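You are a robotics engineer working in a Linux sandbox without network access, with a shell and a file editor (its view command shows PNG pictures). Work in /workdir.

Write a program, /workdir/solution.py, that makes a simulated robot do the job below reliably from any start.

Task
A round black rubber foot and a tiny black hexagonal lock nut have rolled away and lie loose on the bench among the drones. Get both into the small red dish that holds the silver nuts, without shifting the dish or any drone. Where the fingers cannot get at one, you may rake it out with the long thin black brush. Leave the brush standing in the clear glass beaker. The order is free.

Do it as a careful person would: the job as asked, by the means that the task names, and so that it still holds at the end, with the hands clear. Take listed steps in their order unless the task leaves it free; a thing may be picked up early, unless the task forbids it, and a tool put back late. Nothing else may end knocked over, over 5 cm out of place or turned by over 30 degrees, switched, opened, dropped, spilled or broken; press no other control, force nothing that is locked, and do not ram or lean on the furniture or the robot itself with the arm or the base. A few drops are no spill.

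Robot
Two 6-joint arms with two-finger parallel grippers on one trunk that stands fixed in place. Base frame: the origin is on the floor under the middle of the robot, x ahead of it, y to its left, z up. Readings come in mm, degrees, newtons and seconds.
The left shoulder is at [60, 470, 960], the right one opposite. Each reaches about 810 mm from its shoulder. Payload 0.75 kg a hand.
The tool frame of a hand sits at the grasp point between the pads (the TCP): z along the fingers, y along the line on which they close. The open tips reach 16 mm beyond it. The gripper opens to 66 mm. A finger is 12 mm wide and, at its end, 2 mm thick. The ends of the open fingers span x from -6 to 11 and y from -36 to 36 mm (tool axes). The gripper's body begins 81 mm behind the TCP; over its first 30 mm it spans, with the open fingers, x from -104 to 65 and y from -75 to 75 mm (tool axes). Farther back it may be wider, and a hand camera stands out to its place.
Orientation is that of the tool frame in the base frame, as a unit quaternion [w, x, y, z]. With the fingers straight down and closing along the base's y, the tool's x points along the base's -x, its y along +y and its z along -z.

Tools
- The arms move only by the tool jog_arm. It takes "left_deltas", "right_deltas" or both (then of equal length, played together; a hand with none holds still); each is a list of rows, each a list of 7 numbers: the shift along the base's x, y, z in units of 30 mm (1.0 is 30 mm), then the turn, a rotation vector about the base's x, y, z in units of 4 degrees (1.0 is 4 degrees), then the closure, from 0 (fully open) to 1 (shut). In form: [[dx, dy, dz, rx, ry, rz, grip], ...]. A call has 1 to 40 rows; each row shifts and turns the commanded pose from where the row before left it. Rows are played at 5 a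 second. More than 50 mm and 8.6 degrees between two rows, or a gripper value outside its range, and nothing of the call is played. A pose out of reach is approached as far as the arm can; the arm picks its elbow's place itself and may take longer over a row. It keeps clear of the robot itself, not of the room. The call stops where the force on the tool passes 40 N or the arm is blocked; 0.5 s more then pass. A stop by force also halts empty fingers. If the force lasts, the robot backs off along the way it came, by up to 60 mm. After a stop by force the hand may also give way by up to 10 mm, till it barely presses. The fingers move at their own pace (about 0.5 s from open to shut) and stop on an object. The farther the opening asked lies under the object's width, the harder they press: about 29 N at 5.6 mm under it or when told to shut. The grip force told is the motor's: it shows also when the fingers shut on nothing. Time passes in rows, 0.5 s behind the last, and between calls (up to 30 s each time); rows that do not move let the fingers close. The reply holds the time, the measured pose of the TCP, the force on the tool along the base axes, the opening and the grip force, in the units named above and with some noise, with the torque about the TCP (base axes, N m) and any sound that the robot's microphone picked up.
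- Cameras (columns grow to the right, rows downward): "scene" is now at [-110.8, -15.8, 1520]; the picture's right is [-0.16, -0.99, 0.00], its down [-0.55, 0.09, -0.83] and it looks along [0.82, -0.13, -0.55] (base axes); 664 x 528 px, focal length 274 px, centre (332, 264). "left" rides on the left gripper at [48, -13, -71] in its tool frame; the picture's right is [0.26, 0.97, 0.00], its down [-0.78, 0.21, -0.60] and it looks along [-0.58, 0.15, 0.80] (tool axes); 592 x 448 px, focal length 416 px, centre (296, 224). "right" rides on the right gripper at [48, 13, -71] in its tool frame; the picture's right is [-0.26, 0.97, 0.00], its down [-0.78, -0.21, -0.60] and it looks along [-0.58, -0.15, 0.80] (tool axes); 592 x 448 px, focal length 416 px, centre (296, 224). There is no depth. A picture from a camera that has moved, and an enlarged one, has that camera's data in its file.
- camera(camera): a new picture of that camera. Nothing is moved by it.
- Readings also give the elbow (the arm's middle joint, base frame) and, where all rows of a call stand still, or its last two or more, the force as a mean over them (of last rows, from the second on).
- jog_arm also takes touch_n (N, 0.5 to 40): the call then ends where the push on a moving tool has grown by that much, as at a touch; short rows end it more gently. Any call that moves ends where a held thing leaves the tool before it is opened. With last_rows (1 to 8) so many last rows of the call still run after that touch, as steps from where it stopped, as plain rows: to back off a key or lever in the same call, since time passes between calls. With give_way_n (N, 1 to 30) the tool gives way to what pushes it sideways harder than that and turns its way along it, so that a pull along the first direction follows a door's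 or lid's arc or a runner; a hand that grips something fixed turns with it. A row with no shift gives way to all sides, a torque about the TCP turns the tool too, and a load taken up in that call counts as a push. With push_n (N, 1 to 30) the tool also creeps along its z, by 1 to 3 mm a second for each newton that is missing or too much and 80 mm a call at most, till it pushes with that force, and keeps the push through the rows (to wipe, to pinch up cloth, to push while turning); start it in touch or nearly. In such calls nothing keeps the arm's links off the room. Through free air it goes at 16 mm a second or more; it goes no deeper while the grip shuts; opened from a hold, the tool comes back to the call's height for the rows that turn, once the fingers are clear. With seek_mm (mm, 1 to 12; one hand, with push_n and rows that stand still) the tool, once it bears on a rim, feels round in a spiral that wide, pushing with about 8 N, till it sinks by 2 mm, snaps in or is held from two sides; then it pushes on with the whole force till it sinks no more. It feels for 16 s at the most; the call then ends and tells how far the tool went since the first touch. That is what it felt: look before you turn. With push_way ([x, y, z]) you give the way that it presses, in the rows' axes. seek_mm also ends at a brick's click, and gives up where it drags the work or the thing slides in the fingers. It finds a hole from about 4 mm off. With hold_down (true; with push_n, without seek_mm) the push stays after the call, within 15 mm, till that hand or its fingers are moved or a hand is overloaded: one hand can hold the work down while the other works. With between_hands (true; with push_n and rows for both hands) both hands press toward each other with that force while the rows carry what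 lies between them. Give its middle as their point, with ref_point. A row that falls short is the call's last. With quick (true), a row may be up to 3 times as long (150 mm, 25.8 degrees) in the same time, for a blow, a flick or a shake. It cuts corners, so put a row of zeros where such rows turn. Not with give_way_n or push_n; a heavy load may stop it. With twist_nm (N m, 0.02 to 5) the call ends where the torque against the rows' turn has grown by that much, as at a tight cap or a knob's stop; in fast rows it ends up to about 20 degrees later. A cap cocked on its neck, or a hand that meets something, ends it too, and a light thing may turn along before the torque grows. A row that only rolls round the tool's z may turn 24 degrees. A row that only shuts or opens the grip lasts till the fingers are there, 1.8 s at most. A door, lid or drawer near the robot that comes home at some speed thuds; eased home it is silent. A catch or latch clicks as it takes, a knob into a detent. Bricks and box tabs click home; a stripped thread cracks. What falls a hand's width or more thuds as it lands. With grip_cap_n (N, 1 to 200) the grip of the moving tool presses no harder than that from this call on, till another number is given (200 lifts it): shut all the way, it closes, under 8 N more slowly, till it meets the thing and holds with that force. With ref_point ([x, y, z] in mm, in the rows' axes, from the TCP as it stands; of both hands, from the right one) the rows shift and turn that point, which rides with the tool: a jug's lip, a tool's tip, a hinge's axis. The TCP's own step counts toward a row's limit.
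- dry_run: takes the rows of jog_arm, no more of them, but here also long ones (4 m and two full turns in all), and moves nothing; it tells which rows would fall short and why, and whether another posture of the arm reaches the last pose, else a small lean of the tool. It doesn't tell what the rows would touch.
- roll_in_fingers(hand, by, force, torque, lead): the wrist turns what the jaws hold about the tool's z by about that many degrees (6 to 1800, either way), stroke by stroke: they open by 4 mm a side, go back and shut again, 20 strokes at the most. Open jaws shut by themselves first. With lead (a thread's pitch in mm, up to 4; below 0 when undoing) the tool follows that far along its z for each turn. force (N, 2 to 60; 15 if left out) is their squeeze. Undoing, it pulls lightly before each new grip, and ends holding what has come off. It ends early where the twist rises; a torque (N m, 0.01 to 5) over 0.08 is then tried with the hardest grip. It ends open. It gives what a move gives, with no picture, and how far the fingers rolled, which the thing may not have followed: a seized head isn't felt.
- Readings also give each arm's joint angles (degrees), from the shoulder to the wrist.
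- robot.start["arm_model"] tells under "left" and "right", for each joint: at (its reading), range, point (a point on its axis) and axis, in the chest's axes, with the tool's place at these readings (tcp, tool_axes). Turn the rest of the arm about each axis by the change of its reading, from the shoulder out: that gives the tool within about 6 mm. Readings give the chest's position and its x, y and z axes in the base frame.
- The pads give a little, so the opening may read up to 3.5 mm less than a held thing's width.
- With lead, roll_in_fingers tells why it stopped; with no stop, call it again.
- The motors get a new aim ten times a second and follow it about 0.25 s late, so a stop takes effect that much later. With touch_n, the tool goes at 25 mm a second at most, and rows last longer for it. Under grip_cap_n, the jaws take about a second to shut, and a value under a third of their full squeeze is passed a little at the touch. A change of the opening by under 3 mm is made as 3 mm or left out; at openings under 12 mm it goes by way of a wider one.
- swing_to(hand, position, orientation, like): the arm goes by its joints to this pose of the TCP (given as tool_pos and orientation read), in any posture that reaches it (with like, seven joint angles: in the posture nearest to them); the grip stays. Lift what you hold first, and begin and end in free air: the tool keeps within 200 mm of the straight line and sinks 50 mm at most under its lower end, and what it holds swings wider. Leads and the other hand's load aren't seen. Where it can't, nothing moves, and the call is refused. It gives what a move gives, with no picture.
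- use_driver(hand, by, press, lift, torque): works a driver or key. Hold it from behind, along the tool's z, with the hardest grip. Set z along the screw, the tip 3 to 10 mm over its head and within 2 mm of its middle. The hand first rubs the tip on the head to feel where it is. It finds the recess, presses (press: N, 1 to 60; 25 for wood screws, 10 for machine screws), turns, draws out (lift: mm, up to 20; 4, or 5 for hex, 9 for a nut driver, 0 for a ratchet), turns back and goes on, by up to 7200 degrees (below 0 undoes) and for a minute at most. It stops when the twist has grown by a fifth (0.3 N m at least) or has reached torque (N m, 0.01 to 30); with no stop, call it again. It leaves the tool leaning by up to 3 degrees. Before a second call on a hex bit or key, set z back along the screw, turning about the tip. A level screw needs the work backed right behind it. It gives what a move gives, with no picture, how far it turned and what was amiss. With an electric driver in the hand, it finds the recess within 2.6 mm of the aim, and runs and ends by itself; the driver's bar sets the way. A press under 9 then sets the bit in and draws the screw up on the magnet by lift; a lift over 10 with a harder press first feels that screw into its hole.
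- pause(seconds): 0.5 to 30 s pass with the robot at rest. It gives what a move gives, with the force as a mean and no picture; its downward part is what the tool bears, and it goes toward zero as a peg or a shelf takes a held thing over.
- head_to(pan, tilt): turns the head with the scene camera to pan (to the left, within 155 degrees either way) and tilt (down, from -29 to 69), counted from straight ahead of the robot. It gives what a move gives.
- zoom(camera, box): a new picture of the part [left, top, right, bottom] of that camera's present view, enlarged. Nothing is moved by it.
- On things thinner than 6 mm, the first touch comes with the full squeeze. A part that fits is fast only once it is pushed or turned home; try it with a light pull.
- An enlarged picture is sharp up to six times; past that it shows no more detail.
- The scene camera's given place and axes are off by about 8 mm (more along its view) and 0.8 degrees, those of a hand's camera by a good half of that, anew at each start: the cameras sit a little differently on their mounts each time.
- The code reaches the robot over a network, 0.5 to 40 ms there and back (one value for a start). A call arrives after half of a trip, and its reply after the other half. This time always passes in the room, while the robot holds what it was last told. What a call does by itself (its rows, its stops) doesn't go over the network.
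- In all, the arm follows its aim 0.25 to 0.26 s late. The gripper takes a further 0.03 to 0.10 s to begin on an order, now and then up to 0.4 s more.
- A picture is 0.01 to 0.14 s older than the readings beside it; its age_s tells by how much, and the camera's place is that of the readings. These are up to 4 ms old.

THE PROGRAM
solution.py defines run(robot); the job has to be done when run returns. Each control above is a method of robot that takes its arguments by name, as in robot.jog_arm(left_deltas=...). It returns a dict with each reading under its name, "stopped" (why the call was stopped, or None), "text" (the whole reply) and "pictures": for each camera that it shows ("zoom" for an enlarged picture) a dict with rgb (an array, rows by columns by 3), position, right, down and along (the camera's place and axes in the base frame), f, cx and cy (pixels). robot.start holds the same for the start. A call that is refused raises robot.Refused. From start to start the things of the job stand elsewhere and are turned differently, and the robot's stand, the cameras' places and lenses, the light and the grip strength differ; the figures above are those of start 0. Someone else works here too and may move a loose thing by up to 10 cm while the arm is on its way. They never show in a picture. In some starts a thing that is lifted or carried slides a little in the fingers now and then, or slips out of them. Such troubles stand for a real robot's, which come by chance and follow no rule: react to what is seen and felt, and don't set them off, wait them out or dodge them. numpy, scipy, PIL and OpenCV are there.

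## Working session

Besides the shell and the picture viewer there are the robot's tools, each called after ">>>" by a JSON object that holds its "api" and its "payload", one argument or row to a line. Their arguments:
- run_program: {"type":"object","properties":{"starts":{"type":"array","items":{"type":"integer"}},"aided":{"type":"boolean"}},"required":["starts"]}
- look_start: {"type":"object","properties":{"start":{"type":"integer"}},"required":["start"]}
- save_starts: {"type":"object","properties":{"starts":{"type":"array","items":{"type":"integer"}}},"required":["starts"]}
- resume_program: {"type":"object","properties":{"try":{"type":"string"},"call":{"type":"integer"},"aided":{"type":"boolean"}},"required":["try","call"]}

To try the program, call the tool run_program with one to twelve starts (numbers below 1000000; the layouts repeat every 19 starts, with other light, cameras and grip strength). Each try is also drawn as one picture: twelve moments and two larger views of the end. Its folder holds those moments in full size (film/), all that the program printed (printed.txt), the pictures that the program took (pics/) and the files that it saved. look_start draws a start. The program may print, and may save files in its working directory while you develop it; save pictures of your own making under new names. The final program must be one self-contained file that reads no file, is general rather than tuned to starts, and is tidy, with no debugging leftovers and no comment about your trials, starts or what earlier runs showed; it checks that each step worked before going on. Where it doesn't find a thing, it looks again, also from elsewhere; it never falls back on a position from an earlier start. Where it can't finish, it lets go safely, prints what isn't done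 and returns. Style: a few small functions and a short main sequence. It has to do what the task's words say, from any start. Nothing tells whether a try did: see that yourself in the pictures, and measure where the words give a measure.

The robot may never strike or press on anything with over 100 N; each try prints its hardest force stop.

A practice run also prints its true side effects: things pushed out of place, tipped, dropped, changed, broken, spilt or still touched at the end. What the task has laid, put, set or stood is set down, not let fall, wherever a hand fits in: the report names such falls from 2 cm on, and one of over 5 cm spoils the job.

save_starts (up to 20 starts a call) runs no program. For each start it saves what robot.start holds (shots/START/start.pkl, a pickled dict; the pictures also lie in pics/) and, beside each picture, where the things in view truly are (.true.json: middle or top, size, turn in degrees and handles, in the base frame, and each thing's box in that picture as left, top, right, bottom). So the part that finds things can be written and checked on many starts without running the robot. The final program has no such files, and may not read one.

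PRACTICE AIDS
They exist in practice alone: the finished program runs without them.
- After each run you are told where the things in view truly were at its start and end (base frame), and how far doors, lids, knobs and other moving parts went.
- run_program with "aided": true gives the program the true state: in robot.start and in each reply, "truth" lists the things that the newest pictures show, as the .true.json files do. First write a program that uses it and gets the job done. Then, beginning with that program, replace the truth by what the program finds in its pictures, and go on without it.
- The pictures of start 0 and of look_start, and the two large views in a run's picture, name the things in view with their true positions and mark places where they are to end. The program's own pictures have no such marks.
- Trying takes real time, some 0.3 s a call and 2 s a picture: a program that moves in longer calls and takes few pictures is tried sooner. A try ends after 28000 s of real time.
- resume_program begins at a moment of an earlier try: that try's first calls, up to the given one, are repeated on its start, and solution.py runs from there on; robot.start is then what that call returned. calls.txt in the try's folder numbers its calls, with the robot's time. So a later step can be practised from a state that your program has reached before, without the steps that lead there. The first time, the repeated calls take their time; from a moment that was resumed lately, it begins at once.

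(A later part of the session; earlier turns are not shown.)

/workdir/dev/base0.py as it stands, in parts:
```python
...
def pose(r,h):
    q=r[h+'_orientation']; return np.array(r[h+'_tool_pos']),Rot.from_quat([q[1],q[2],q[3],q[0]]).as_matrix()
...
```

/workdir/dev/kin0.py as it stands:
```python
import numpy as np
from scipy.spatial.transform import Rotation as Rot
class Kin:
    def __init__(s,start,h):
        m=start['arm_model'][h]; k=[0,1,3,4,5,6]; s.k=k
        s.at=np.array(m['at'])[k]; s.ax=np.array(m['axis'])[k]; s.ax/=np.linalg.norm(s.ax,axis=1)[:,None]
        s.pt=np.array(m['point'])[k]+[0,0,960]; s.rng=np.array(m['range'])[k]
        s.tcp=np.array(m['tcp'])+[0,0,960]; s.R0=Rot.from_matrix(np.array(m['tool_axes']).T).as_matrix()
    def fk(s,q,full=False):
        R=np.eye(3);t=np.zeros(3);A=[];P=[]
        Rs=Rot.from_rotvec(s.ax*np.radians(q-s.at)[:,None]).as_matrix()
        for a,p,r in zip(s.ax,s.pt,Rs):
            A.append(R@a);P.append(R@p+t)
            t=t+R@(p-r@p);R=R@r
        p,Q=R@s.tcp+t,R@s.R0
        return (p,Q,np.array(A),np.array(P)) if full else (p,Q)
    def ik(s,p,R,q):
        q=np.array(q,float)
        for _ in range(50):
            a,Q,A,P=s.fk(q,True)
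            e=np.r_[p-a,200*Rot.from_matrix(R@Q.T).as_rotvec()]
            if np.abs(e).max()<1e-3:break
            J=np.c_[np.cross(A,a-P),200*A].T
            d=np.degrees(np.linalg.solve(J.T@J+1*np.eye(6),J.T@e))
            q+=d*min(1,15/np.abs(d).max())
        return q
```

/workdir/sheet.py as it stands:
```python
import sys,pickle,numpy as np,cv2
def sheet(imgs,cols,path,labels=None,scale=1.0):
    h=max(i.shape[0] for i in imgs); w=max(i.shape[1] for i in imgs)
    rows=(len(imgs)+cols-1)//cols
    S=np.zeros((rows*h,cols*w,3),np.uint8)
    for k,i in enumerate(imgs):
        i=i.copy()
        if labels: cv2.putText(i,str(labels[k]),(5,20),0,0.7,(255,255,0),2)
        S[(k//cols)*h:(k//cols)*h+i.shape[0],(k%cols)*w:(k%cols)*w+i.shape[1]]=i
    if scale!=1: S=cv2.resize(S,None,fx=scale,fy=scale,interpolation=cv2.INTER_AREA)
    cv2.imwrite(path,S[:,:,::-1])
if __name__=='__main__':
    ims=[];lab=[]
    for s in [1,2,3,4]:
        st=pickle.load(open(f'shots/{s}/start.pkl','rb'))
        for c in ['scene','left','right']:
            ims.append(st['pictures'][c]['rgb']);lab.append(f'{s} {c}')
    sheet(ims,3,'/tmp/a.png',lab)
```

```bash
cd /workdir; sed -n 3,4p runs/003_start0/printed.txt | cut -c1-900; python3 - <<'E'
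import sys;sys.path.insert(0,'dev')
import pickle,numpy as np
from kin0 import *
from base0 import pose
np.set_printoptions(suppress=True,linewidth=200,precision=2,floatmode='fixed',sign=' ')
L=pickle.load(open('runs/003_start0/log.pkl','rb'))
K={h:Kin(L[0][1],h) for h in('left','right')}
q0=None
for i,(t,r) in enumerate(L):
    if t!='go' or i<2:continue
    h,p,R,g=r['cmd'];k=K[h];q=np.array(r[h+'_joint angles'])[k.k]
    pm,Rm=pose(r,h)
    qm=k.ik(pm,Rm,q);qc=k.ik(p,R,q)
    if q0 is None:q0=qc
    if i<83:
        j=[0,1,2,4][max(0,i-3)//20]
        print(f'{i} j{j} {qc[j]-q0[j]:.1f} |',' '.join(f'{x:.2f}' for x in (qm-q0)[[0,1,2,4]]))
    else: print(i,p,'lag',qc-qm,(pm-p).round(1))
E
```

```text
{'stopped': None, 'text': 'every row is in reach', 'every row is in reach': '', 'truth': [{'name': 'rubber foot', 'centre': [480.0, -165.0, 911.0], 'size': [25.0, 25.0, 23.0], 'yaw': -97.0, 'tilt': 0, 'foot_top_z': [900.0, 923.0]}, {'name': 'nut dish', 'centre': [513.0, -24.0, 911.0], 'size': [102.0, 92.0, 22.0], 'yaw': 171.0, 'tilt': 0, 'foot_top_z': [900.0, 922.0]}, {'name': 'lock nut', 'centre': [410.0, -263.0, 904.0], 'size': [11.0, 10.0, 8.0], 'yaw': -70.0, 'tilt': 0, 'foot_top_z': [900.0, 908.0]}, {'name': 'flux brush', 'centre': [397.0, 102.0, 906.0], 'size': [164.0, 14.0, 26.0], 'yaw': -90.0, 'tilt': 90, 'foot_top_z': [898.0, 914.0], 'handles': [[388.0, 75.0, 906.0]]}, {'name': 'lab beaker', 'centre': [582.0, 111.0, 947.0], 'size': [75.0, 71.0, 95.0], 'yaw': -136.0, 'tilt': 0, 'foot_top_z': [900.0, 995.0]}, {'name': 'propeller nut', 'centre': [441.0, -225.0, 938.0], 'size': [11.0
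{'stopped': None, 'text': 'right hand would fall short: row 1 (row 1: the arm is stretched; short by 223.0 mm and 0.0 degrees; no clear posture reaches the last pose from here)', 'right hand would fall short': 'row 1 (row 1: the arm is stretched; short by 223.0 mm and 0.0 degrees; no clear posture reaches the last pose from here)', 'truth': [{'name': 'rubber foot', 'centre': [480.0, -165.0, 911.0], 'size': [25.0, 25.0, 23.0], 'yaw': -97.0, 'tilt': 0, 'foot_top_z': [900.0, 923.0]}, {'name': 'nut dish', 'centre': [513.0, -24.0, 911.0], 'size': [102.0, 92.0, 22.0], 'yaw': 171.0, 'tilt': 0, 'foot_top_z': [900.0, 922.0]}, {'name': 'lock nut', 'centre': [410.0, -263.0, 904.0], 'size': [11.0, 10.0, 8.0], 'yaw': -70.0, 'tilt': 0, 'foot_top_z': [900.0, 908.0]}, {'name': 'flux brush', 'centre': [397.0, 102.0, 906.0], 'size': [164.0, 14.0, 26.0], 'yaw': -90.0, 'tilt': 90, 'foot_top_z': [898.0, 914.
2 j0 0.0 | -0.13 -1.21 0.74 -0.26
3 j0 0.3 | -0.09 -1.18 0.95 -0.43
4 j0 0.6 | 0.04 -1.21 1.11 -0.46
5 j0 0.9 | 0.50 -1.14 1.18 -0.69
6 j0 1.2 | 0.86 -1.19 1.55 -0.85
7 j0 1.5 | 1.23 -1.17 1.53 -0.84
8 j0 1.2 | 1.18 -1.18 1.58 -0.89
9 j0 0.9 | 0.86 -1.06 1.42 -0.69
10 j0 0.6 | 0.57 -1.07 1.46 -0.71
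11 j0 0.3 | 0.15 -1.06 1.44 -0.70
12 j0 -0.0 | -0.05 -1.07 1.49 -0.75
13 j0 -0.3 | -0.37 -0.99 1.34 -0.68
14 j0 -0.6 | -0.68 -0.98 1.33 -0.67
15 j0 -0.9 | -0.93 -0.99 1.33 -0.66
16 j0 -1.2 | -1.24 -1.00 1.39 -0.71
17 j0 -1.5 | -1.56 -1.02 1.40 -0.70
18 j0 -1.2 | -1.51 -1.02 1.40 -0.70
19 j0 -0.9 | -1.23 -0.99 1.39 -0.72
20 j0 -0.6 | -0.91 -1.00 1.38 -0.70
21 j0 -0.3 | -0.56 -0.95 1.33 -0.70
22 j0 -0.0 | -0.28 -0.94 1.33 -0.63
23 j1 0.6 | -0.26 -0.58 1.49 -0.67
24 j1 1.2 | -0.25 0.11 1.39 -0.61
25 j1 1.8 | -0.32 0.45 1.65 -0.88
26 j1 2.4 | -0.26 0.88 1.58 -0.85
27 j1 3.0 | -0.26 1.85 1.66 -0.91
28 j1 2.4 | -0.24 1.87 1.61 -0.73
29 j1 1.8 | -0.26 1.94 1.00 -0.34
30 j1 1.2 | -0.24 1.90 1.03 -0.42
31 j1 0.6 | -0.31 1.39 1.30 -0.67
32 j1 -0.0 | -0.23 1.01 1.24 -0.39
33 j1 -0.6 | -0.27 0.33 1.22 -0.50
34 j1 -1.2 | -0.19 0.16 1.12 -0.38
35 j1 -1.8 | -0.22 -0.64 1.24 -0.44
36 j1 -2.4 | -0.21 -1.41 1.31 -0.55
37 j1 -3.0 | -0.23 -1.80 1.21 -0.38
38 j1 -2.4 | -0.23 -1.86 1.22 -0.50
39 j1 -1.8 | -0.27 -1.97 1.37 -0.62
40 j1 -1.2 | -0.19 -1.84 1.20 -0.57
41 j1 -0.6 | -0.18 -1.87 1.25 -0.60
42 j1 -0.0 | -0.20 -1.24 1.19 -0.60
43 j2 0.6 | -0.18 -1.14 1.36 -0.54
44 j2 1.2 | -0.18 -1.26 2.37 -0.62
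45 j2 1.8 | -0.22 -1.20 2.87 -0.62
46 j2 2.4 | -0.17 -1.19 3.65 -0.68
47 j2 3.0 | -0.21 -1.20 4.14 -0.75
48 j2 2.4 | -0.24 -1.18 4.13 -0.68
49 j2 1.8 | -0.19 -1.12 3.86 -0.79
50 j2 1.2 | -0.20 -1.18 3.33 -0.86
51 j2 0.6 | -0.19 -1.16 2.74 -0.77
52 j2 0.0 | -0.21 -1.11 1.72 -0.61
53 j2 -0.6 | -0.15 -1.14 1.09 -0.60
54 j2 -1.2 | -0.20 -1.06 0.83 -0.74
55 j2 -1.8 | -0.20 -1.09 0.59 -0.80
56 j2 -2.4 | -0.20 -0.97 -0.60 -0.54
57 j2 -3.0 | -0.17 -1.08 -0.98 -0.61
58 j2 -2.4 | -0.17 -1.05 -1.04 -0.59
59 j2 -1.8 | -0.21 -0.82 -1.15 -0.29
60 j2 -1.2 | -0.20 -0.88 -0.50 -0.40
61 j2 -0.6 | -0.21 -0.94 0.74 -0.62
62 j2 0.0 | -0.19 -0.85 1.43 -0.82
63 j4 0.6 | -0.24 -0.86 1.41 0.10
64 j4 1.2 | -0.20 -0.87 1.51 0.09
65 j4 1.8 | -0.19 -0.88 1.56 0.95
66 j4 2.4 | -0.20 -0.84 1.55 1.07
67 j4 3.0 | -0.22 -0.91 1.74 1.76
68 j4 2.4 | -0.22 -0.91 1.74 1.68
69 j4 1.8 | -0.24 -0.84 1.63 1.31
70 j4 1.2 | -0.19 -0.87 1.68 0.90
71 j4 0.6 | -0.18 -0.77 1.49 0.50
72 j4 -0.0 | -0.20 -0.79 1.54 -0.17
73 j4 -0.6 | -0.20 -0.86 1.60 -1.15
74 j4 -1.2 | -0.22 -0.76 1.48 -1.53
75 j4 -1.8 | -0.19 -0.79 1.49 -2.08
76 j4 -2.4 | -0.20 -0.76 1.49 -2.52
77 j4 -3.0 | -0.19 -0.78 1.30 -3.03
78 j4 -2.4 | -0.23 -0.78 1.35 -3.17
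79 j4 -1.8 | -0.20 -0.85 1.75 -3.17
80 j4 -1.2 | -0.19 -0.76 1.61 -2.22
81 j4 -0.6 | -0.08 -0.81 1.69 -1.60
82 j4 -0.0 | -0.17 -0.89 1.80 -1.32
83 [ 400.00 -130.00 1110.00] lag [ 0.14  1.71 -2.79 -0.27  1.48  0.04] [-1.90 -2.40  1.00]
84 [ 400.00 -130.00 1050.00] lag [ 0.14 -1.06 -1.15 -0.24  0.66 -0.00] [  0.70   0.20 -14.80]
85 [ 460.00 -130.00 1050.00] lag [ 0.03  2.28 -4.26 -0.20  2.29 -0.15] [-2.50 -1.60 -0.20]
86 [ 400.00 -130.00 1050.00] lag [ 0.28 -0.67 -1.57 -0.16  0.78  0.26] [  0.80  -1.80 -13.70]
87 [ 340.00 -130.00 1050.00] lag [ 0.25 -0.35 -1.42 -0.12  0.48  0.24] [ -0.40  -2.80 -10.10]
88 [ 400.00 -130.00 1050.00] lag [-0.02  1.67 -2.60 -0.16  1.25 -0.27] [-4.30 -3.30  0.50]
89 [ 400.00  -70.00 1050.00] lag [ 0.14  2.94 -5.30 -0.14  2.70  0.21] [-2.30 -3.90  0.60]
90 [ 400.00 -130.00 1050.00] lag [ 0.04 -1.16 -0.81 -0.16  0.35 -0.09] [  0.30   0.60 -13.90]
91 [ 400.00 -190.00 1050.00] lag [-0.14 -0.94 -0.48 -0.19 -0.06 -0.27] [-1.40  1.10 -9.70]
92 [ 400.00 -130.00 1050.00] lag [ 0.35  1.27 -1.83 -0.25  0.81  0.43] [-1.50 -4.40  1.10]
93 [ 400.00 -130.00 1010.00] lag [ 0.36  0.49 -0.63 -0.24  0.06  0.35] [-0.20 -3.20  0.80]
94 [ 400.00 -130.00 1050.00] lag [ 0.25  1.19 -2.05 -0.24  0.78  0.33] [-2.50 -4.20 -0.70]
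95 [ 400.00 -130.00 1050.00] lag [ 0.23  1.24 -2.05 -0.25  0.88  0.31] [-2.40 -3.90 -0.20]
96 [ 400.00 -130.00 1050.00] lag [ 0.20  1.18 -1.88 -0.25  0.78  0.28] [-2.40 -3.60  0.10]
97 [ 400.00 -130.00 1050.00] lag [ 0.20  1.11 -1.72 -0.25  0.69  0.28] [-2.30 -3.40  0.40]
98 [ 400.00 -130.00 1050.00] lag [ 0.20  1.08 -1.43 -0.62  0.44 -0.10] [-3.20 -2.50  1.60]
99 [ 400.00 -130.00 1050.00] lag [ 0.23  0.75 -0.96 -0.49  0.37  0.39] [-1.60 -1.90  1.30]
100 [ 400.00 -130.00 1080.00] lag [ 0.23  0.84 -1.18 -0.50  0.50  0.32] [-1.60 -1.90  1.10]
101 [ 400.00 -130.00 1050.00] lag [ 0.13 -0.91 -0.17 -0.16 -0.06  0.22] [ 0.90  0.10 -8.50]
102 [ 400.00 -130.00 1045.00] lag [ 0.08 -1.17 -0.11 -0.08 -0.10  0.19] [  1.00   0.40 -10.40]
```

```bash
cd /workdir; cat > dev/m_arm.py <<'E'
import cv2
import numpy as np
from scipy.optimize import least_squares
from scipy.spatial.transform import Rotation

UP = np.array([0.0, 0.0, 1.0])
FULL_OPEN = 66.0
JOINT_LOW = np.array([-170, -95, 30, -170, 12, -168])
JOINT_HIGH = np.array([170, 66, 165, 170, 122, 168])
FRICTION = np.array([0.2, 1.0, 0.5, 0.2, 0.35, 0.25])   # degrees by which a moving joint trails


class Trouble(Exception):
    """A step did not work; the caller looks again and retries."""


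def turn(axes, degrees):
    return Rotation.from_euler(axes, degrees, degrees=True).as_matrix()


def tool_rot(heading, tilt):
    """Fingers down, then tilted toward heading; the camera rides on the side behind them."""
    return turn("ZY", [heading, 180 - tilt])


class Arm:
    """One arm, steered joint by joint so that sag and friction can be allowed for."""

    def __init__(self, robot, side):
        self.robot, self.side = robot, side
        model = robot.start["arm_model"][side]
        shoulder, elbow, wrist = np.array(model["point"])[[1, 3, 5]]
        self.shoulder = shoulder + robot.start["chest position"]
        self.upper, self.fore = np.linalg.norm([elbow - shoulder, wrist - elbow], axis=1)
        self.hand = np.linalg.norm(model["tcp"] - wrist)
        self.crook = np.degrees(np.arccos((elbow - shoulder)[2] / self.upper)) - model["at"][1]
        self.sag, self.way, self.grip = np.zeros(6), np.zeros(6), 0.0
        self.read(robot.start)
        self.aim = self.pos, self.rot

    def fk(self, q):
        fore = turn("ZY", [q[0], q[1] + q[2]])
        rot = fore @ turn("ZYZ", q[3:])
        elbow = self.shoulder + self.upper * turn("ZY", [q[0], q[1] + self.crook])[:, 2]
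        return elbow + self.fore * fore[:, 2] + self.hand * rot[:, 2], rot

    def ik(self, pos, rot):
        x, y, z = pos - self.hand * rot[:, 2] - self.shoulder
        cos = (x * x + y * y + z * z - self.upper ** 2 - self.fore ** 2) / (2 * self.upper * self.fore)
        bend = np.arccos(np.clip(cos, -1, 1))
        lean = np.arctan2(np.hypot(x, y), z) - np.arctan2(self.fore * np.sin(bend), self.upper + self.fore * np.cos(bend))
        q = np.degrees([np.arctan2(y, x), lean, bend]) + [0, -self.crook, self.crook]
        wrist = Rotation.from_matrix(turn("ZY", [q[0], q[1] + q[2]]).T @ rot)
        return np.r_[q, wrist.as_euler("ZYZ", degrees=True)]

    def margin(self, pos, rot):
        """Degrees left to the nearest joint limit at this pose."""
        q = self.ik(pos, rot)
        return min((q - JOINT_LOW).min(), (JOINT_HIGH - q).min())

    def read(self, reply):
        self.pos = np.array(reply[self.side + "_tool_pos"])
        self.rot = Rotation.from_quat(reply[self.side + "_orientation"], scalar_first=True).as_matrix()
        self.opening = reply[self.side + "_opening"]
        self.q = self.ik(self.pos, self.rot)

    def follow(self, path):
        """Play a list of joint postures, each aimed ahead by what the joints will trail."""
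        start = before = self.q
        rows = []
        for q in path:
            self.way = np.where(abs(q - before) > 0.06, np.sign(q - before), self.way)
            pos, rot = self.fk(q + self.sag + FRICTION * self.way)
            spin = Rotation.from_matrix(rot @ self.aim[1].T).as_rotvec(degrees=True)
            step = np.r_[(pos - self.aim[0]) / 30, spin / 4]
            parts = int(max(np.linalg.norm(step[:3]) / 1.6, np.linalg.norm(step[3:]) / 2.1)) + 1
            rows += [[*(step / parts).tolist(), self.grip]] * parts
            self.aim, before = (pos, rot), q
        self.play(rows + [[0] * 6 + [self.grip]])
        moved = abs(self.q - start) > 0.15
        self.sag += np.where(moved, 0.8, 0.8) * (path[-1] - self.q)

    def play(self, rows):
        for first in range(0, len(rows), 40):
            reply = self.robot.jog_arm(**{self.side + "_deltas": rows[first:first + 40]})
            self.read(reply)
            if reply["stopped"]:
                self.aim = self.pos, self.rot
                raise Trouble(f"the {self.side} arm stopped: {reply['stopped']}")

    def travel(self, pos, rot):
        """Go through free air, all joints in step."""
        goal = self.ik(pos, rot)
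        count = int(max(abs(goal - self.q).max() / 6, np.linalg.norm(pos - self.pos) / 30)) + 2
        self.follow(np.linspace(self.q, goal, count + 1)[1:])

    def line(self, pos, rot, step=15):
        """Go in a straight line."""
        spin = Rotation.from_matrix(rot @ self.rot.T).as_rotvec()
        count = int(max(np.linalg.norm(pos - self.pos) / step, np.degrees(np.linalg.norm(spin)) / 5)) + 1
        self.follow([self.ik(self.pos + (pos - self.pos) * part, Rotation.from_rotvec(spin * part).as_matrix() @ self.rot)
                     for part in np.arange(1, count + 1) / count])

    def settle(self, pos, rot, within=1.0, step=15):
        for _ in range(5):
            self.line(pos, rot, step)
            if np.linalg.norm(pos - self.pos) < within:
                break

    def open_to(self, width):
        self.grip = 1 - width / FULL_OPEN
        self.play([[0] * 6 + [self.grip]] * 2)

    def park(self):
        """Lift the hand out of the head camera's view; this also tells where the motors aim."""
        pos, rot = self.shoulder + [200, -0.08 * self.shoulder[1], 270], tool_rot(0, 15)
        self.travel(pos, rot)
        quat = Rotation.from_matrix(rot).as_quat(scalar_first=True)
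        self.read(self.robot.swing_to(hand=self.side, position=pos.tolist(), orientation=quat.tolist()))
        self.aim, self.sag = (pos, rot), np.zeros(6)
E
cat > dev/spy.py <<'E'

# ---------------- development only ----------------
import pickle as _pickle, time as _time, traceback as _tb
class Spy:
    def __init__(s, robot):
        s._r = robot; s.start = robot.start; s.Refused = robot.Refused; s.log = [('start', {}, robot.start)]; s.truth = {}; s._t(robot.start); s.last=robot.start
    def _t(s, r):
        for t in r.get('truth') or []:
            s.truth[t['name']] = t
    def note(s, tag, data): s.log.append((tag, data, None))
    def __getattr__(s, name):
        f = getattr(s._r, name)
        def call(**kw):
            r = f(**kw); s._t(r); s.log.append((name, kw, r))
            if 'clock' in r: s.last=r
            if r.get('stopped'): print('   STOP', name, r['stopped'])
            return r
        return call
    def dump(s): _pickle.dump(s.log, open('log.pkl', 'wb'))
_run = run
def run(robot):
    np.set_printoptions(suppress=True, precision=1, linewidth=200)
    spy = Spy(robot)
    try: _run(spy)
    except Exception: print(_tb.format_exc())
    finally: spy.dump()
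E
cat > dev/x1.py <<'E'

def run(robot):
    L,R=Arm(robot,'left'),Arm(robot,'right')
    for a in (L,R):
        a.line(a.pos+[-30,0,50],a.rot@turn('Y',-8),30); a.park(); print(a.side,a.q,robot.last[a.side+'_joint angles'],a.pos)
    robot.head_to(pan=0,tilt=47)
    p=robot.camera(camera='scene')['pictures']['scene']
    def go(a,tip,head,tilt,pic=True):
        rot=tool_rot(head,tilt);pos=np.array(tip,float)-16*rot[:,2]
        errs=[]
        for i in range(4):
            a.line(pos,rot); errs.append((a.pos-pos).round(1).tolist())
            if np.linalg.norm(a.pos-pos)<1:break
        print(a.side,tip,head,tilt,'errs',errs,'sag',a.sag.round(2).tolist(),'q',a.q)
        if pic: robot.camera(camera=a.side)
    T=lambda n:np.array(robot.truth[n]['centre'])
    R.travel(np.array([380,-200,1080.]),tool_rot(35,0));robot.camera(camera='right')
    n,f,d=T('lock nut'),T('rubber foot'),T('nut dish')
    go(R,n+[0,0,90],30,0);go(R,n+[0,0,50],30,0);go(R,n+[0,0,30],30,0);go(R,n+[3,0,30],30,0,False);go(R,n+[0,3,30],30,0,False);go(R,n+[-3,-3,30],30,0,False)
    go(R,n+[0,0,60],30,25);go(R,n+[0,0,30],30,25)
    go(R,n+[0,0,90],-30,10)
    go(R,f+[0,0,90],35,15);go(R,f+[0,0,40],35,15);go(R,f+[0,0,90],-40,5);go(R,f+[0,0,90],100,5)
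    go(R,d+[-30,-30,120],45,30);go(R,d+[0,0,100],45,30);go(R,d+[0,0,60],45,30);R.open_to(8);go(R,d+[0,0,40],45,30);go(R,d+[3,3,40],45,30,False);go(R,d+[0,0,40],45,30,False);go(R,d+[0,0,37],45,30,False);go(R,d+[0,0,40],45,30,False)
    go(R,d+[0,0,120],45,30,False);R.park()
    b=T('flux brush')
    L.travel(b+[0,60,200],tool_rot(-90,30));robot.camera(camera='left')
    go(L,b+[-9,35,120],-90,30);go(L,b+[-9,35,60],-90,30);go(L,b+[-9,35,30],-90,30);go(L,b+[-9,35,200],-90,30,False)
    L.park()
E
cat dev/m_arm.py dev/x1.py dev/spy.py > solution.py
```

```text
(no output)
```

>>> {"api": "run_program", "payload": {
  "starts": [0,2],
  "aided": true
}}

```text
start 0: the program ran to its end; ended at 140 s after 126 calls; force stops 0; side effects: none; picture: runs/004_start0/film.png
truly, at the start (base frame, mm): rubber foot middle [480.0, -165.0, 911.0], turned -97.0 degrees; nut dish middle [513.0, -24.0, 911.0], turned 171.0 degrees; lock nut middle [410.0, -263.0, 904.0], turned -70.0 degrees; flux brush middle [397.0, 102.0, 906.0], turned -90.0 degrees; lab beaker middle [582.0, 111.0, 947.0], turned -136.0 degrees; propeller nut middle [441.0, -225.0, 938.0], turned -90.0 degrees; long-range drone motor middle [441.0, -225.0, 920.0], turned to 0.0 degrees (shut 0.0, open 360.0); spare nut middle [487.0, -34.0, 906.0], turned -154.0 degrees; spare nut middle [494.0, -9.0, 906.0], turned 177.0 degrees; spare nut middle [510.0, -41.0, 906.0], turned -140.0 degrees; spare nut middle [518.0, -6.0, 906.0], turned -166.0 degrees; spare nut middle [533.0, -43.0, 906.0], turned -174.0 degrees; spare nut middle [544.0, -12.0, 906.0], turned -170.0 degrees; screw-on propeller middle [373.0, -475.0, 1000.0], turned -90.0 degrees; cargo drone motor middle [379.0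, -486.0, 987.0], turned to -0.0 degrees (shut 0.0, open 360.0); long-range drone middle [535.0, -355.0, 945.0], turned -94.0 degrees
truly, at the end (base frame, mm): rubber foot middle [480.0, -165.0, 911.0], turned -97.0 degrees; nut dish middle [513.0, -24.0, 911.0], turned 171.0 degrees; lock nut middle [410.0, -263.0, 904.0], turned -70.0 degrees; flux brush middle [397.0, 102.0, 906.0], turned -90.0 degrees; lab beaker middle [582.0, 111.0, 947.0], turned -136.0 degrees; cargo drone tracking ball middle [412.0, -559.0, 1109.0], turned 178.0 degrees; cargo drone tracking ball middle [411.0, -543.0, 1076.0], turned 178.0 degrees; screw-on propeller middle [373.0, -475.0, 1000.0], turned -90.0 degrees; cargo drone motor middle [379.0, -486.0, 987.0], turned to -0.0 degrees (shut 0.0, open 360.0); propeller nut middle [412.0, -468.0, 938.0], turned -90.0 degrees; long-range drone motor middle [412.0, -468.0, 920.0], turned to 0.0 degrees (shut 0.0, open 360.0); cargo drone middle [489.0, -628.0, 1000.0], turned 178.0 degrees; propeller nut middle [441.0, -225.0, 938.0], turned -90.0 degrees; screw-on propeller middle [585.0, -482.0, 1000.0], turned -90.0 degrees; cargo drone motor middle [591.0, -493.0, 987.0], turned to -0.0 degrees (shut 0.0, open 360.0); long-range drone motor middle [441.0, -225.0, 920.0], turned to 0.0 degrees (shut 0.0, open 360.0)
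truly, parts that move: long-range drone motor turns from 0 (shut) to 360 (open) degrees: 0 at the start, 0 to 0 on the way, 0 at the end; cargo drone motor turns from 0 (shut) to 360 (open) degrees: -0 at the start, -0 to -0 on the way, -0 at the end; cargo drone motor turns from 0 (shut) to 360 (open) degrees: -0 at the start, -0 to -0 on the way, -0 at the end; long-range drone motor turns from 0 (shut) to 360 (open) degrees: 0 at the start, 0 to 0 on the way, 0 at the end; cargo drone motor turns from 0 (shut) to 360 (open) degrees: -0 at the start, -0 to -0 on the way, -0 at the end; long-range drone motor turns from 0 (shut) to 360 (open) degrees: 0 at the start, 0 to 0 on the way, 0 at the end; long-range drone motor turns from 0 (shut) to 360 (open) degrees: 0 at the start, 0 to 0 on the way, 0 at the end; training drone motor turns from 0 (shut) to 360 (open) degrees: -0 at the start, -0 to -0 on the way, -0 at the end
 [0.05, -1.77, -0.23, -0.28, 0.19, 0.11] q [ 33.9  33.1  49.7   4.9  95.1 -65.5]
right [ 483.  -54. 1031.] 45 30 errs [[0.6, 0.1, -1.7], [-1.6, -0.1, 0.7], [-0.4, 0.2, -0.1]] sag [-0.1, -1.7, -0.43, -0.08, 0.14, 0.02] q [44.5 26.1 61.1  0.2 62.7 -0.7]
right [ 513.  -24. 1011.] 45 30 errs [[-1.9, -1.6, 3.3], [2.4, -0.4, 0.9], [0.5, 0.3, 0.5]] sag [0.03, -1.13, -0.86, -0.04, 0.52, 0.19] q [44.4 37.6 45.4  0.3 66.8 -0.9]
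right [513. -24. 971.] 45 30 errs [[-0.1, 0.6, -1.4], [1.2, -0.8, -5.8], [-1.3, 0.7, -0.6], [0.9, -0.1, 0.6]] sag [-0.05, -1.91, -0.32, 0.29, 0.01, -0.12] q [44.5 37.  54.1  0.1 58.8 -0.5]
right [513. -24. 951.] 45 30 errs [[-1.7, -0.4, 1.1], [-0.8, 0.5, 4.5], [1.4, -0.5, 1.0], [-2.0, 0.2, -1.8]] sag [-0.18, -1.2, -0.84, 0.22, -0.05, -0.25] q [44.6 37.2 57.7  0.3 55.4 -0.5]
right [516. -21. 951.] 45 30 errs [[1.1, -1.8, 0.6], [-0.7, 1.3, -0.3], [2.2, -0.2, 0.3], [-1.6, 1.6, -0.6]] sag [-0.18, -1.23, -0.87, 0.24, 0.27, -0.25] q [44.7 38.4 55.5  0.4 56.1 -0.5]
right [513. -24. 951.] 45 30 errs [[2.1, -0.6, -6.0], [-1.0, -0.0, -2.2], [1.5, -0.6, 5.7], [0.3, -0.3, -2.6]] sag [0.1, -1.66, -0.78, 0.04, 0.39, -0.08] q [44.3 37.2 58.1  0.8 54.6 -0.9]
right [513. -24. 948.] 45 30 errs [[-1.7, 1.4, 1.9], [0.3, -0.4, -1.4], [-1.0, 0.8, 2.9], [1.0, -1.0, -0.1]] sag [-0.06, -1.4, -0.74, 0.2, 0.18, 0.06] q [44.4 37.3 58.   0.2 54.6 -0.8]
right [513. -24. 951.] 45 30 errs [[-1.3, 0.7, -3.5], [-0.1, -0.1, 2.8], [-1.7, 1.3, -1.7], [2.3, -2.4, -1.6]] sag [0.03, -1.44, -1.17, -0.21, 0.37, -0.06] q [44.2 37.3 57.7  0.3 55.  -0.4]
right [ 513.  -24. 1031.] 45 30 errs [[2.2, -4.2, 4.8], [-2.8, 2.5, 1.1], [1.5, 0.5, -5.0], [0.3, -0.3, -1.4]] sag [0.07, -1.26, -1.56, 0.13, 0.63, -0.16] q [44.3 38.8 39.5  0.6 71.8 -0.5]
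left [ 388.  137. 1026.] -90 30 errs [[-0.7, 0.9, -2.3], [0.4, -1.2, 0.7], [-1.5, -0.2, 1.1], [2.3, 1.4, -3.2]] sag [-0.09, -1.3, -0.12, -0.2, -0.17, -0.24] q [-34.3   8.2  89.  -26.2  67.2  62.6]
left [388. 137. 966.] -90 30 errs [[0.5, 0.9, 0.3], [-1.0, -0.5, -0.9], [0.1, 0.2, 0.5]] sag [-0.19, -1.32, -0.09, -0.06, -0.43, -0.27] q [-34.4  10.4  97.3 -29.2  58.1  68.4]
left [388. 137. 936.] -90 30 errs [[0.9, 1.0, 0.7], [-1.0, -1.8, 0.3], [0.6, 0.5, -2.3], [-1.5, -1.0, 0.9]] sag [0.04, -1.24, -0.24, -0.15, -0.11, 0.05] q [-34.7  12.1 100.9 -30.8  53.1  71. ]
left [ 388.  137. 1106.] -90 30 errs [[-1.9, -0.2, 0.1], [2.9, 0.0, 1.7], [-2.2, 1.5, -2.1], [0.8, -1.3, -0.6]] sag [0.06, -1.03, -0.69, -0.1, 0.3, -0.02] q [-34.5   8.   73.8 -24.9  80.5  55.7]

start 2: the program ran to its end; ended at 130 s after 116 calls; force stops 0; side effects: none; picture: runs/004_start2/film.png
truly, at the start (base frame, mm): rubber foot middle [389.0, -117.0, 911.0], turned -82.0 degrees; nut dish middle [480.0, -120.0, 911.0], turned -90.0 degrees; lock nut middle [360.0, -313.0, 904.0], turned -70.0 degrees; flux brush middle [347.0, 52.0, 906.0], turned -90.0 degrees; lab beaker middle [434.0, 258.0, 947.0], turned 36.0 degrees; propeller nut middle [391.0, -275.0, 938.0], turned -90.0 degrees; long-range drone motor middle [391.0, -275.0, 920.0], turned to 0.0 degrees (shut 0.0, open 360.0); spare nut middle [468.0, -141.0, 906.0], turned -84.0 degrees; spare nut middle [461.0, -118.0, 906.0], turned -67.0 degrees; spare nut middle [463.0, -92.0, 906.0], turned -71.0 degrees; spare nut middle [494.0, -144.0, 906.0], turned -55.0 degrees; spare nut middle [497.0, -121.0, 906.0], turned -41.0 degrees; spare nut middle [496.0, -98.0, 906.0], turned -75.0 degrees; propeller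 middle [532.0, -241.0, 904.0], turned 157.0 degrees; long-range drone middle [485.0, -405.0, 945.0], turned -94.0 degrees; propeller nut middle [590.0, -286.0, 938.0], turned -90.0 degrees
truly, at the end (base frame, mm): rubber foot middle [389.0, -117.0, 911.0], turned -82.0 degrees; nut dish middle [480.0, -120.0, 911.0], turned -90.0 degrees; lock nut middle [360.0, -313.0, 904.0], turned -70.0 degrees; flux brush middle [347.0, 52.0, 906.0], turned -90.0 degrees; lab beaker middle [434.0, 258.0, 947.0], turned 36.0 degrees; cargo drone tracking ball middle [362.0, -609.0, 1109.0], turned 178.0 degrees; cargo drone tracking ball middle [361.0, -593.0, 1076.0], turned 178.0 degrees; screw-on propeller middle [323.0, -525.0, 1000.0], turned -90.0 degrees; cargo drone motor middle [329.0, -536.0, 987.0], turned to -0.0 degrees (shut 0.0, open 360.0); propeller nut middle [362.0, -518.0, 938.0], turned -90.0 degrees; long-range drone motor middle [362.0, -518.0, 920.0], turned to 0.0 degrees (shut 0.0, open 360.0); propeller nut middle [391.0, -275.0, 938.0], turned -90.0 degrees; long-range drone motor middle [391.0, -275.0, 920.0], turned to 0.0 degrees (shut 0.0, open 360.0); long-range drone middle [485.0, -405.0, 945.0], turned -94.0 degrees; screw-on propeller middle [535.0, -532.0, 1000.0], turned -90.0 degrees; cargo drone motor middle [541.0, -543.0, 987.0], turned to -0.0 degrees (shut 0.0, open 360.0)
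truly, parts that move: long-range drone motor turns from 0 (shut) to 360 (open) degrees: 0 at the start, 0 to 0 on the way, 0 at the end; cargo drone motor turns from 0 (shut) to 360 (open) degrees: -0 at the start, -0 to -0 on the way, -0 at the end; long-range drone motor turns from 0 (shut) to 360 (open) degrees: 0 at the start, 0 to 0 on the way, 0 at the end; long-range drone motor turns from 0 (shut) to 360 (open) degrees: 0 at the start, 0 to 0 on the way, 0 at the end; cargo drone motor turns from 0 (shut) to 360 (open) degrees: -0 at the start, -0 to -0 on the way, -0 at the end; long-range drone motor turns from 0 (shut) to 360 (open) degrees: 0 at the start, 0 to 0 on the way, 0 at the end; long-range drone motor turns from 0 (shut) to 360 (open) degrees: 0 at the start, 0 to 0 on the way, 0 at the end; cargo drone motor turns from 0 (shut) to 360 (open) degrees: -0 at the start, -0 to -0 on the way, -0 at the end
91.8 89.2]
right [ 389. -117. 1001.] 100 5 errs [[-0.6, -0.2, 2.5], [0.4, -0.1, -2.9], [0.2, -0.3, -1.3], [-0.8, -0.1, 3.3]] sag [-0.15, -1.71, 0.35, 0.08, -0.67, -0.03] q [ 45.2  22.8  66.2   4.2  88.2 -55.1]
right [ 450. -150. 1031.] 45 30 errs [[-0.6, -2.1, 1.7], [-0.7, 0.4, -0.2]] sag [-0.23, -1.24, -0.08, 0.45, -0.5, -0.35] q [38.1  7.7 88.2  3.8 54.5 -8. ]
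right [ 480. -120. 1011.] 45 30 errs [[0.5, 1.6, -0.1], [-0.9, 0.7, -0.8], [0.9, -2.0, -1.5], [0.4, 0.1, 1.6]] sag [-0.11, -1.36, -0.01, 0.15, -0.45, -0.06] q [38.5 16.3 79.7  4.  54.2 -8. ]
right [ 480. -120.  971.] 45 30 errs [[-1.3, 1.0, 0.4], [0.2, -0.3, 0.3]] sag [-0.25, -1.28, -0.0, 0.29, -0.58, -0.34] q [38.5 17.7 85.5  4.6 47.2 -8.9]
right [ 480. -120.  951.] 45 30 errs [[-0.3, -0.6, -1.0], [1.0, 0.4, 0.0], [0.1, -0.1, -0.7]] sag [-0.16, -1.39, -0.08, 0.15, -0.4, -0.36] q [38.5 18.6 88.7  4.8 42.8 -8.7]
right [ 483. -117.  951.] 45 30 errs [[-0.4, -0.7, 1.3], [0.6, 2.0, 1.0], [0.1, -2.0, -2.7], [-0.7, 1.0, 1.3]] sag [-0.22, -1.29, -0.07, 0.23, -0.49, -0.11] q [38.8 19.4 86.7  4.2 44.2 -9.1]
right [ 480. -120.  951.] 45 30 errs [[0.4, -0.8, -1.6], [-1.0, 0.8, 0.0], [-0.0, 0.8, 1.7], [-0.9, -0.2, -1.8]] sag [-0.28, -1.2, -0.46, -0.01, -0.19, 0.05] q [38.6 18.6 88.7  4.6 43.  -8.9]
right [ 480. -120.  948.] 45 30 errs [[3.4, 0.3, 2.2], [-0.1, -0.4, -1.5], [-0.2, -0.7, 0.2]] sag [-0.12, -1.36, -0.07, 0.24, -0.31, -0.02] q [38.5 18.8 88.6  4.8 43.  -9.1]
right [ 480. -120.  951.] 45 30 errs [[0.6, -1.1, 0.4], [-1.0, 1.4, 0.1], [-0.0, -0.5, -0.7]] sag [-0.05, -1.31, -0.14, -0.05, -0.37, 0.09] q [38.5 18.6 88.5  4.8 43.1 -9.3]
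right [ 480. -120. 1031.] 45 30 errs [[1.0, -0.6, -0.6], [-0.2, 0.7, -0.1]] sag [-0.15, -1.41, -0.08, 0.38, -0.33, -0.26] q [38.8 16.  76.7  3.3 57.4 -7.1]
left [ 338.   87. 1026.] -90 30 errs [[-1.0, 1.0, -4.4], [0.7, -2.4, 1.2], [-1.6, 1.8, -3.2], [1.0, -0.3, 2.6]] sag [-0.05, -1.12, -0.18, 0.04, -0.25, -0.07] q [-44.5  -6.7 103.7 -24.   62.9  52.7]
left [338.  87. 966.] -90 30 errs [[1.5, 2.3, -1.3], [-2.1, -1.7, -0.6], [0.3, 0.7, -0.4]] sag [-0.08, -1.22, -0.28, -0.14, -0.39, -0.35] q [-44.7  -4.1 112.3 -26.1  53.   58.3]
left [338.  87. 936.] -90 30 errs [[1.7, 0.1, 0.5], [-0.1, 0.2, 0.7]] sag [-0.16, -1.05, -0.37, -0.17, -0.04, -0.14] q [-44.6  -2.2 115.7 -28.7  48.2  61.3]
left [ 338.   87. 1106.] -90 30 errs [[0.5, 1.2, -0.2], [0.9, -0.2, -2.3], [-1.7, -1.4, 2.0], [0.7, 0.5, -1.8]] sag [-0.22, -1.08, -0.66, -0.08, 0.19, -0.04] q [-44.7  -6.7  89.1 -21.2  76.3  46. ]
```

```bash
cd /workdir; ls runs; cat runs/*_start2/printed.txt | cut -c1-260
```

```text
002_start0
003_start0
004_start0
004_start2
left [-14.5 -42.4  97.8   4.1 110.  -12.4] [14.5, -29.1, 0.0, 84.5, -4.1, 110.0, 12.4] [ 260.   431.9 1228.6]
right [ 13.9 -29.3  84.1  -3.5 110.4  12.2] [13.9, -29.3, 0.0, 84.1, -3.5, 110.4, 12.2] [ 257.9 -432.9 1231.1]
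right [ 360. -313.  994.] 30 0 errs [[-0.8, -0.5, 0.5], [0.5, -1.2, -2.2], [-0.8, -0.9, 2.3], [1.9, 1.1, -0.6]] sag [0.05, -0.91, -0.33, 0.14, 0.14, 0.17] q [ 27.7  -2.7 102.9  -0.1  79.7  -2.3]
right [ 360. -313.  954.] 30 0 errs [[-0.6, -0.2, -1.4], [-0.5, 0.4, 0.0]] sag [-0.04, -1.14, -0.28, 0.13, -0.14, 0.12] q [ 27.6  -1.  108.7   0.2  72.8  -2.5]
right [ 360. -313.  934.] 30 0 errs [[1.0, -0.5, -0.1], [-0.4, 0.2, 1.4], [-0.5, 0.4, -0.9], [-0.1, 0.2, 2.3]] sag [-0.01, -0.77, -0.3, 0.02, -0.11, 0.15] q [ 27.6  -0.2 111.4   0.1  68.7  -2.4]
right [ 363. -313.  934.] 30 0 errs [[1.0, 0.2, -2.2], [0.0, -0.3, 2.6], [-0.2, 0.3, -3.2], [0.9, -1.3, 2.0]] sag [0.14, -1.09, -0.03, 0.17, -0.27, -0.08] q [ 27.3   0.3 110.7  -0.3  68.9  -2.2]
right [ 360. -310.  934.] 30 0 errs [[-0.4, 0.5, -0.5]] sag [0.19, -0.96, -0.28, -0.07, 0.08, 0.08] q [ 28.    0.1 111.5   0.3  68.1  -2.1]
right [ 357. -316.  934.] 30 0 errs [[-1.2, 0.3, -0.2], [0.2, -0.4, 0.2]] sag [0.02, -0.79, -0.47, 0.14, 0.17, 0.06] q [ 27.5  -1.  112.7  -0.2  67.9  -2.8]
right [ 360. -313.  964.] 30 25 errs [[-0.4, 0.1, 2.2], [0.3, -0.1, -4.0], [0.3, 0.3, 4.4], [-0.4, 0.2, -3.2]] sag [-0.05, -0.93, -0.39, 0.14, 0.0, -0.01] q [ 27.  -17.2 128.1   1.6  44.5  -3.9]
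right [ 360. -313.  934.] 30 25 errs [[0.2, -0.2, -0.4]] sag [-0.06, -1.07, -0.26, 0.26, -0.2, -0.19] q [ 26.8 -14.8 131.7   2.1  38.4  -4.4]
right [ 360. -313.  994.] -30 10 errs [[-0.2, 1.4, -0.5], [-1.1, -1.2, 1.4], [0.1, 0.0, -1.3], [-0.2, 0.3, 1.4]] sag [0.05, -0.82, -0.31, -0.22, -0.23, 0.19] q [ 33.2  -6.6 107.6  -8.9  74.4  64.9]
right [ 389. -117. 1001.] 35 15 errs [[0.2, 1.2, -3.8], [1.3, -0.3, 0.9], [-0.2, 0.4, -1.7], [-0.1, -0.7, 1.2]] sag [-0.08, -1.21, -0.22, 0.25, -0.19, -0.21] q [48.7 13.8 81.2 -4.2 70.6 14.8]
right [ 389. -117.  951.] 35 15 errs [[-1.4, 2.1, -1.8], [0.7, -2.6, -1.1], [1.5, 1.9, 2.3], [-1.6, -0.3, -0.7]] sag [-0.11, -1.33, -0.2, 0.0, -0.16, -0.34] q [48.7 15.4 89.  -4.1 61.3 15.5]
right [ 389. -117. 1001.] -40 5 errs [[1.3, 0.4, -0.6], [-0.3, -0.3, -1.1], [0.4, 0.3, -1.0], [-0.1, 0.9, 0.9]] sag [-0.07, -1.63, -0.01, -0.1, -0.01, -0.13] q [49.4 25.3 62.6 -5.  91.8 89.2]
right [ 389. -117. 1001.] 100 5 errs [[-0.6, -0.2, 2.5], [0.4, -0.1, -2.9], [0.2, -0.3, -1.3], [-0.8, -0.1, 3.3]] sag [-0.15, -1.71, 0.35, 0.08, -0.67, -0.03] q [ 45.2  22.8  66.2   4.2  88.2 -55.1]
right [ 450. -150. 1031.] 45 30 errs [[-0.6, -2.1, 1.7], [-0.7, 0.4, -0.2]] sag [-0.23, -1.24, -0.08, 0.45, -0.5, -0.35] q [38.1  7.7 88.2  3.8 54.5 -8. ]
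right [ 480. -120. 1011.] 45 30 errs [[0.5, 1.6, -0.1], [-0.9, 0.7, -0.8], [0.9, -2.0, -1.5], [0.4, 0.1, 1.6]] sag [-0.11, -1.36, -0.01, 0.15, -0.45, -0.06] q [38.5 16.3 79.7  4.  54.2 -8. ]
right [ 480. -120.  971.] 45 30 errs [[-1.3, 1.0, 0.4], [0.2, -0.3, 0.3]] sag [-0.25, -1.28, -0.0, 0.29, -0.58, -0.34] q [38.5 17.7 85.5  4.6 47.2 -8.9]
right [ 480. -120.  951.] 45 30 errs [[-0.3, -0.6, -1.0], [1.0, 0.4, 0.0], [0.1, -0.1, -0.7]] sag [-0.16, -1.39, -0.08, 0.15, -0.4, -0.36] q [38.5 18.6 88.7  4.8 42.8 -8.7]
right [ 483. -117.  951.] 45 30 errs [[-0.4, -0.7, 1.3], [0.6, 2.0, 1.0], [0.1, -2.0, -2.7], [-0.7, 1.0, 1.3]] sag [-0.22, -1.29, -0.07, 0.23, -0.49, -0.11] q [38.8 19.4 86.7  4.2 44.2 -9.1]
right [ 480. -120.  951.] 45 30 errs [[0.4, -0.8, -1.6], [-1.0, 0.8, 0.0], [-0.0, 0.8, 1.7], [-0.9, -0.2, -1.8]] sag [-0.28, -1.2, -0.46, -0.01, -0.19, 0.05] q [38.6 18.6 88.7  4.6 43.  -8.9]
right [ 480. -120.  948.] 45 30 errs [[3.4, 0.3, 2.2], [-0.1, -0.4, -1.5], [-0.2, -0.7, 0.2]] sag [-0.12, -1.36, -0.07, 0.24, -0.31, -0.02] q [38.5 18.8 88.6  4.8 43.  -9.1]
right [ 480. -120.  951.] 45 30 errs [[0.6, -1.1, 0.4], [-1.0, 1.4, 0.1], [-0.0, -0.5, -0.7]] sag [-0.05, -1.31, -0.14, -0.05, -0.37, 0.09] q [38.5 18.6 88.5  4.8 43.1 -9.3]
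right [ 480. -120. 1031.] 45 30 errs [[1.0, -0.6, -0.6], [-0.2, 0.7, -0.1]] sag [-0.15, -1.41, -0.08, 0.38, -0.33, -0.26] q [38.8 16.  76.7  3.3 57.4 -7.1]
left [ 338.   87. 1026.] -90 30 errs [[-1.0, 1.0, -4.4], [0.7, -2.4, 1.2], [-1.6, 1.8, -3.2], [1.0, -0.3, 2.6]] sag [-0.05, -1.12, -0.18, 0.04, -0.25, -0.07] q [-44.5  -6.7 103.7 -24.   62.9  52.7]
left [338.  87. 966.] -90 30 errs [[1.5, 2.3, -1.3], [-2.1, -1.7, -0.6], [0.3, 0.7, -0.4]] sag [-0.08, -1.22, -0.28, -0.14, -0.39, -0.35] q [-44.7  -4.1 112.3 -26.1  53.   58.3]
left [338.  87. 936.] -90 30 errs [[1.7, 0.1, 0.5], [-0.1, 0.2, 0.7]] sag [-0.16, -1.05, -0.37, -0.17, -0.04, -0.14] q [-44.6  -2.2 115.7 -28.7  48.2  61.3]
left [ 338.   87. 1106.] -90 30 errs [[0.5, 1.2, -0.2], [0.9, -0.2, -2.3], [-1.7, -1.4, 2.0], [0.7, 0.5, -1.8]] sag [-0.22, -1.08, -0.66, -0.08, 0.19, -0.04] q [-44.7  -6.7  89.1 -21.2  76.3  46. ]
```

```bash
cd /workdir; sed -i 's|self.crook = .*|self.crook = model["at"][3] - np.degrees(np.arccos((elbow - shoulder) @ (wrist - elbow) / self.upper / self.fore))|' dev/m_arm.py
cat > dev/lagan.py <<'E'
import sys;sys.path.insert(0,'dev')
import pickle,numpy as np
from m_arm import *
np.set_printoptions(suppress=True,linewidth=200,precision=2,floatmode='fixed',sign=' ')
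class FR: pass
def lagdata(f):
    L=pickle.load(open(f,'rb')); fr=FR(); fr.start=L[0][2]
    A={h:Arm(fr,h) for h in('left','right')}; sync={}
    out=[]
    for name,kw,r in L[1:]:
        if name=='swing_to':
            a=A[kw['hand']];a.aim=np.array(kw['position']),Rotation.from_quat(kw['orientation'],scalar_first=True).as_matrix();sync[a.side]=1;a.read(r)
        if name=='jog_arm':
            h='left' if 'left_deltas' in kw else 'right';a=A[h];q0=a.q;aim0=a.ik(*a.aim);aims=[]
            for w in kw[h+'_deltas']:
                a.aim=a.aim[0]+30*np.array(w[:3]),Rotation.from_rotvec(4*np.array(w[3:6]),degrees=True).as_matrix()@a.aim[1];aims.append(a.ik(*a.aim))
            a.read(r)
            if r['stopped']: sync[h]=0
            if sync.get(h): out.append((h,q0,aim0,np.array(aims),a.q,np.array(r[h+'_joint angles'])[[0,1,3,4,5,6]]))
    return out
if __name__=='__main__':
    import cv2
    D=sum([lagdata(f) for f in sys.argv[1:]],[])
    img=np.full((1000,1500,3),255,np.uint8)
    for j in range(6):
        ox,oy=(j%3)*500+250,(j//3)*500+250
        for t in range(-2,3):
            cv2.line(img,(ox-240,oy-t*80),(ox+240,oy-t*80),(200,200,200) if t else (0,0,0));cv2.line(img,(ox+t*100,oy-240),(ox+t*100,oy+240),(200,200,200) if t else (0,0,0))
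        for h,q0,a0,aims,q,_ in D:
            dq=np.clip(q[j]-q0[j],-2.3,2.3);lag=aims[-1,j]-q[j]
            cv2.circle(img,(int(ox+dq*100),int(oy-lag*80)),2,(0,0,255) if len(aims)<=2 else (255,0,0),-1)
    cv2.imwrite('/tmp/a.png',img)
E
python3 dev/lagan.py runs/004_start*/log.pkl
```

```text
(no output)
```

View /tmp/a.png

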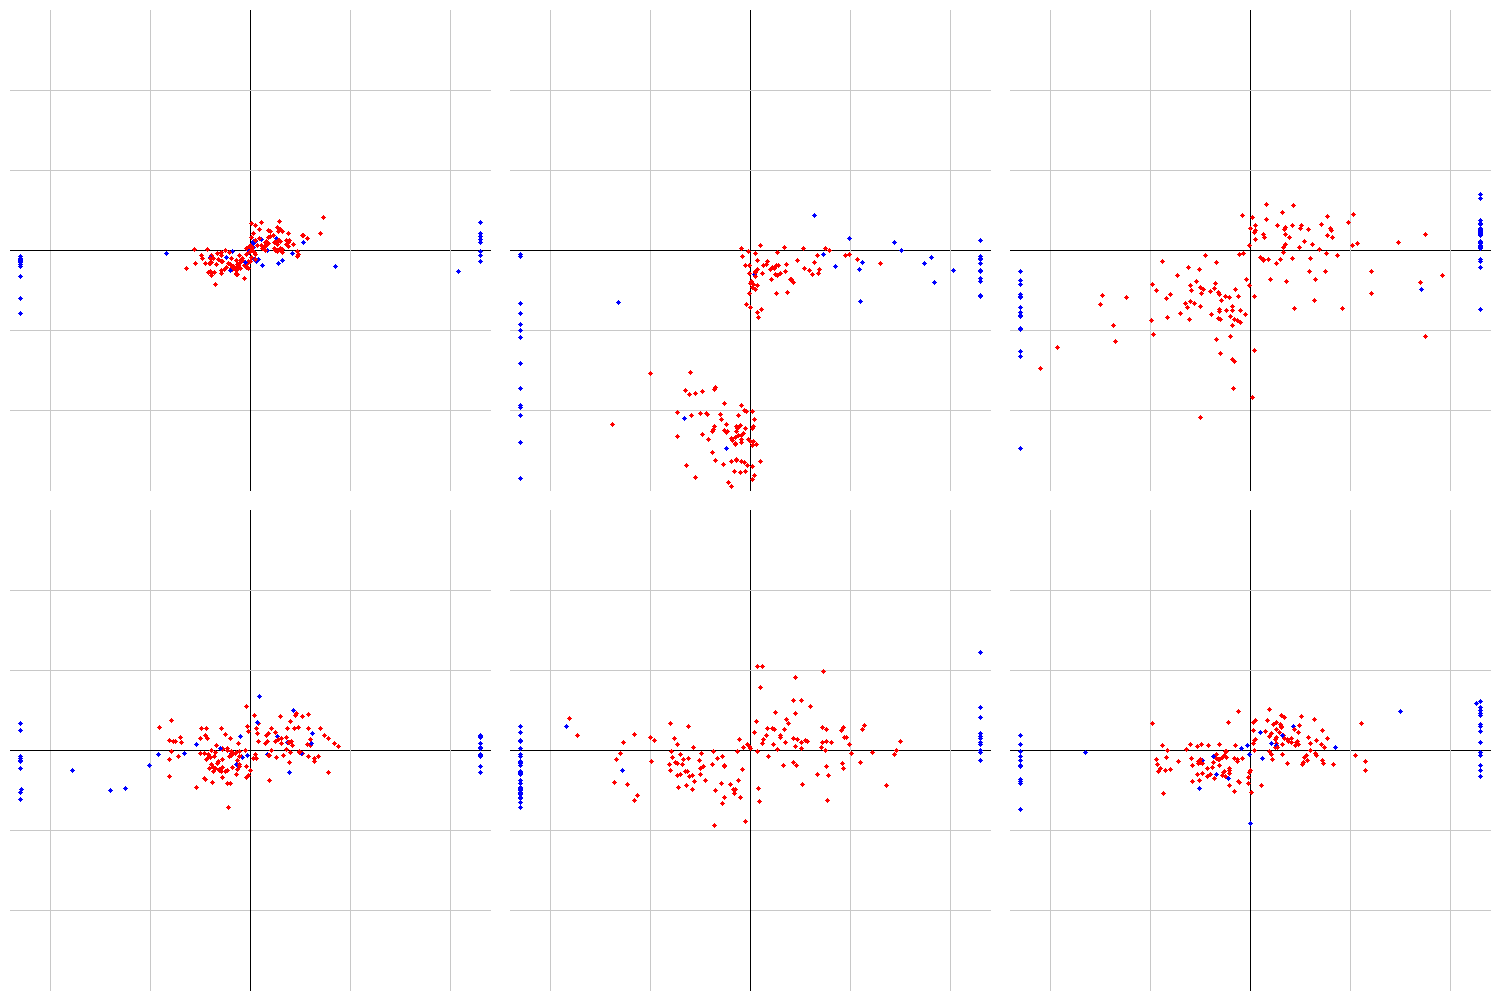

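```bash
cd /workdir; python3 - <<'E'
import pickle
from sheet import sheet
L=pickle.load(open('runs/004_start0/log.pkl','rb'))
ims=[(i,p['rgb']) for i,(n,k,r) in enumerate(L) if n=='camera' for c,p in r['pictures'].items() if c!='scene']
print(len(ims))
sel=[1,3,4,5,8,9,11,13,14,15,16,18]
sheet([ims[i][1] for i in sel],4,'/tmp/a.png',[ims[i][0] for i in sel],0.8)
E
```

```text
19
```

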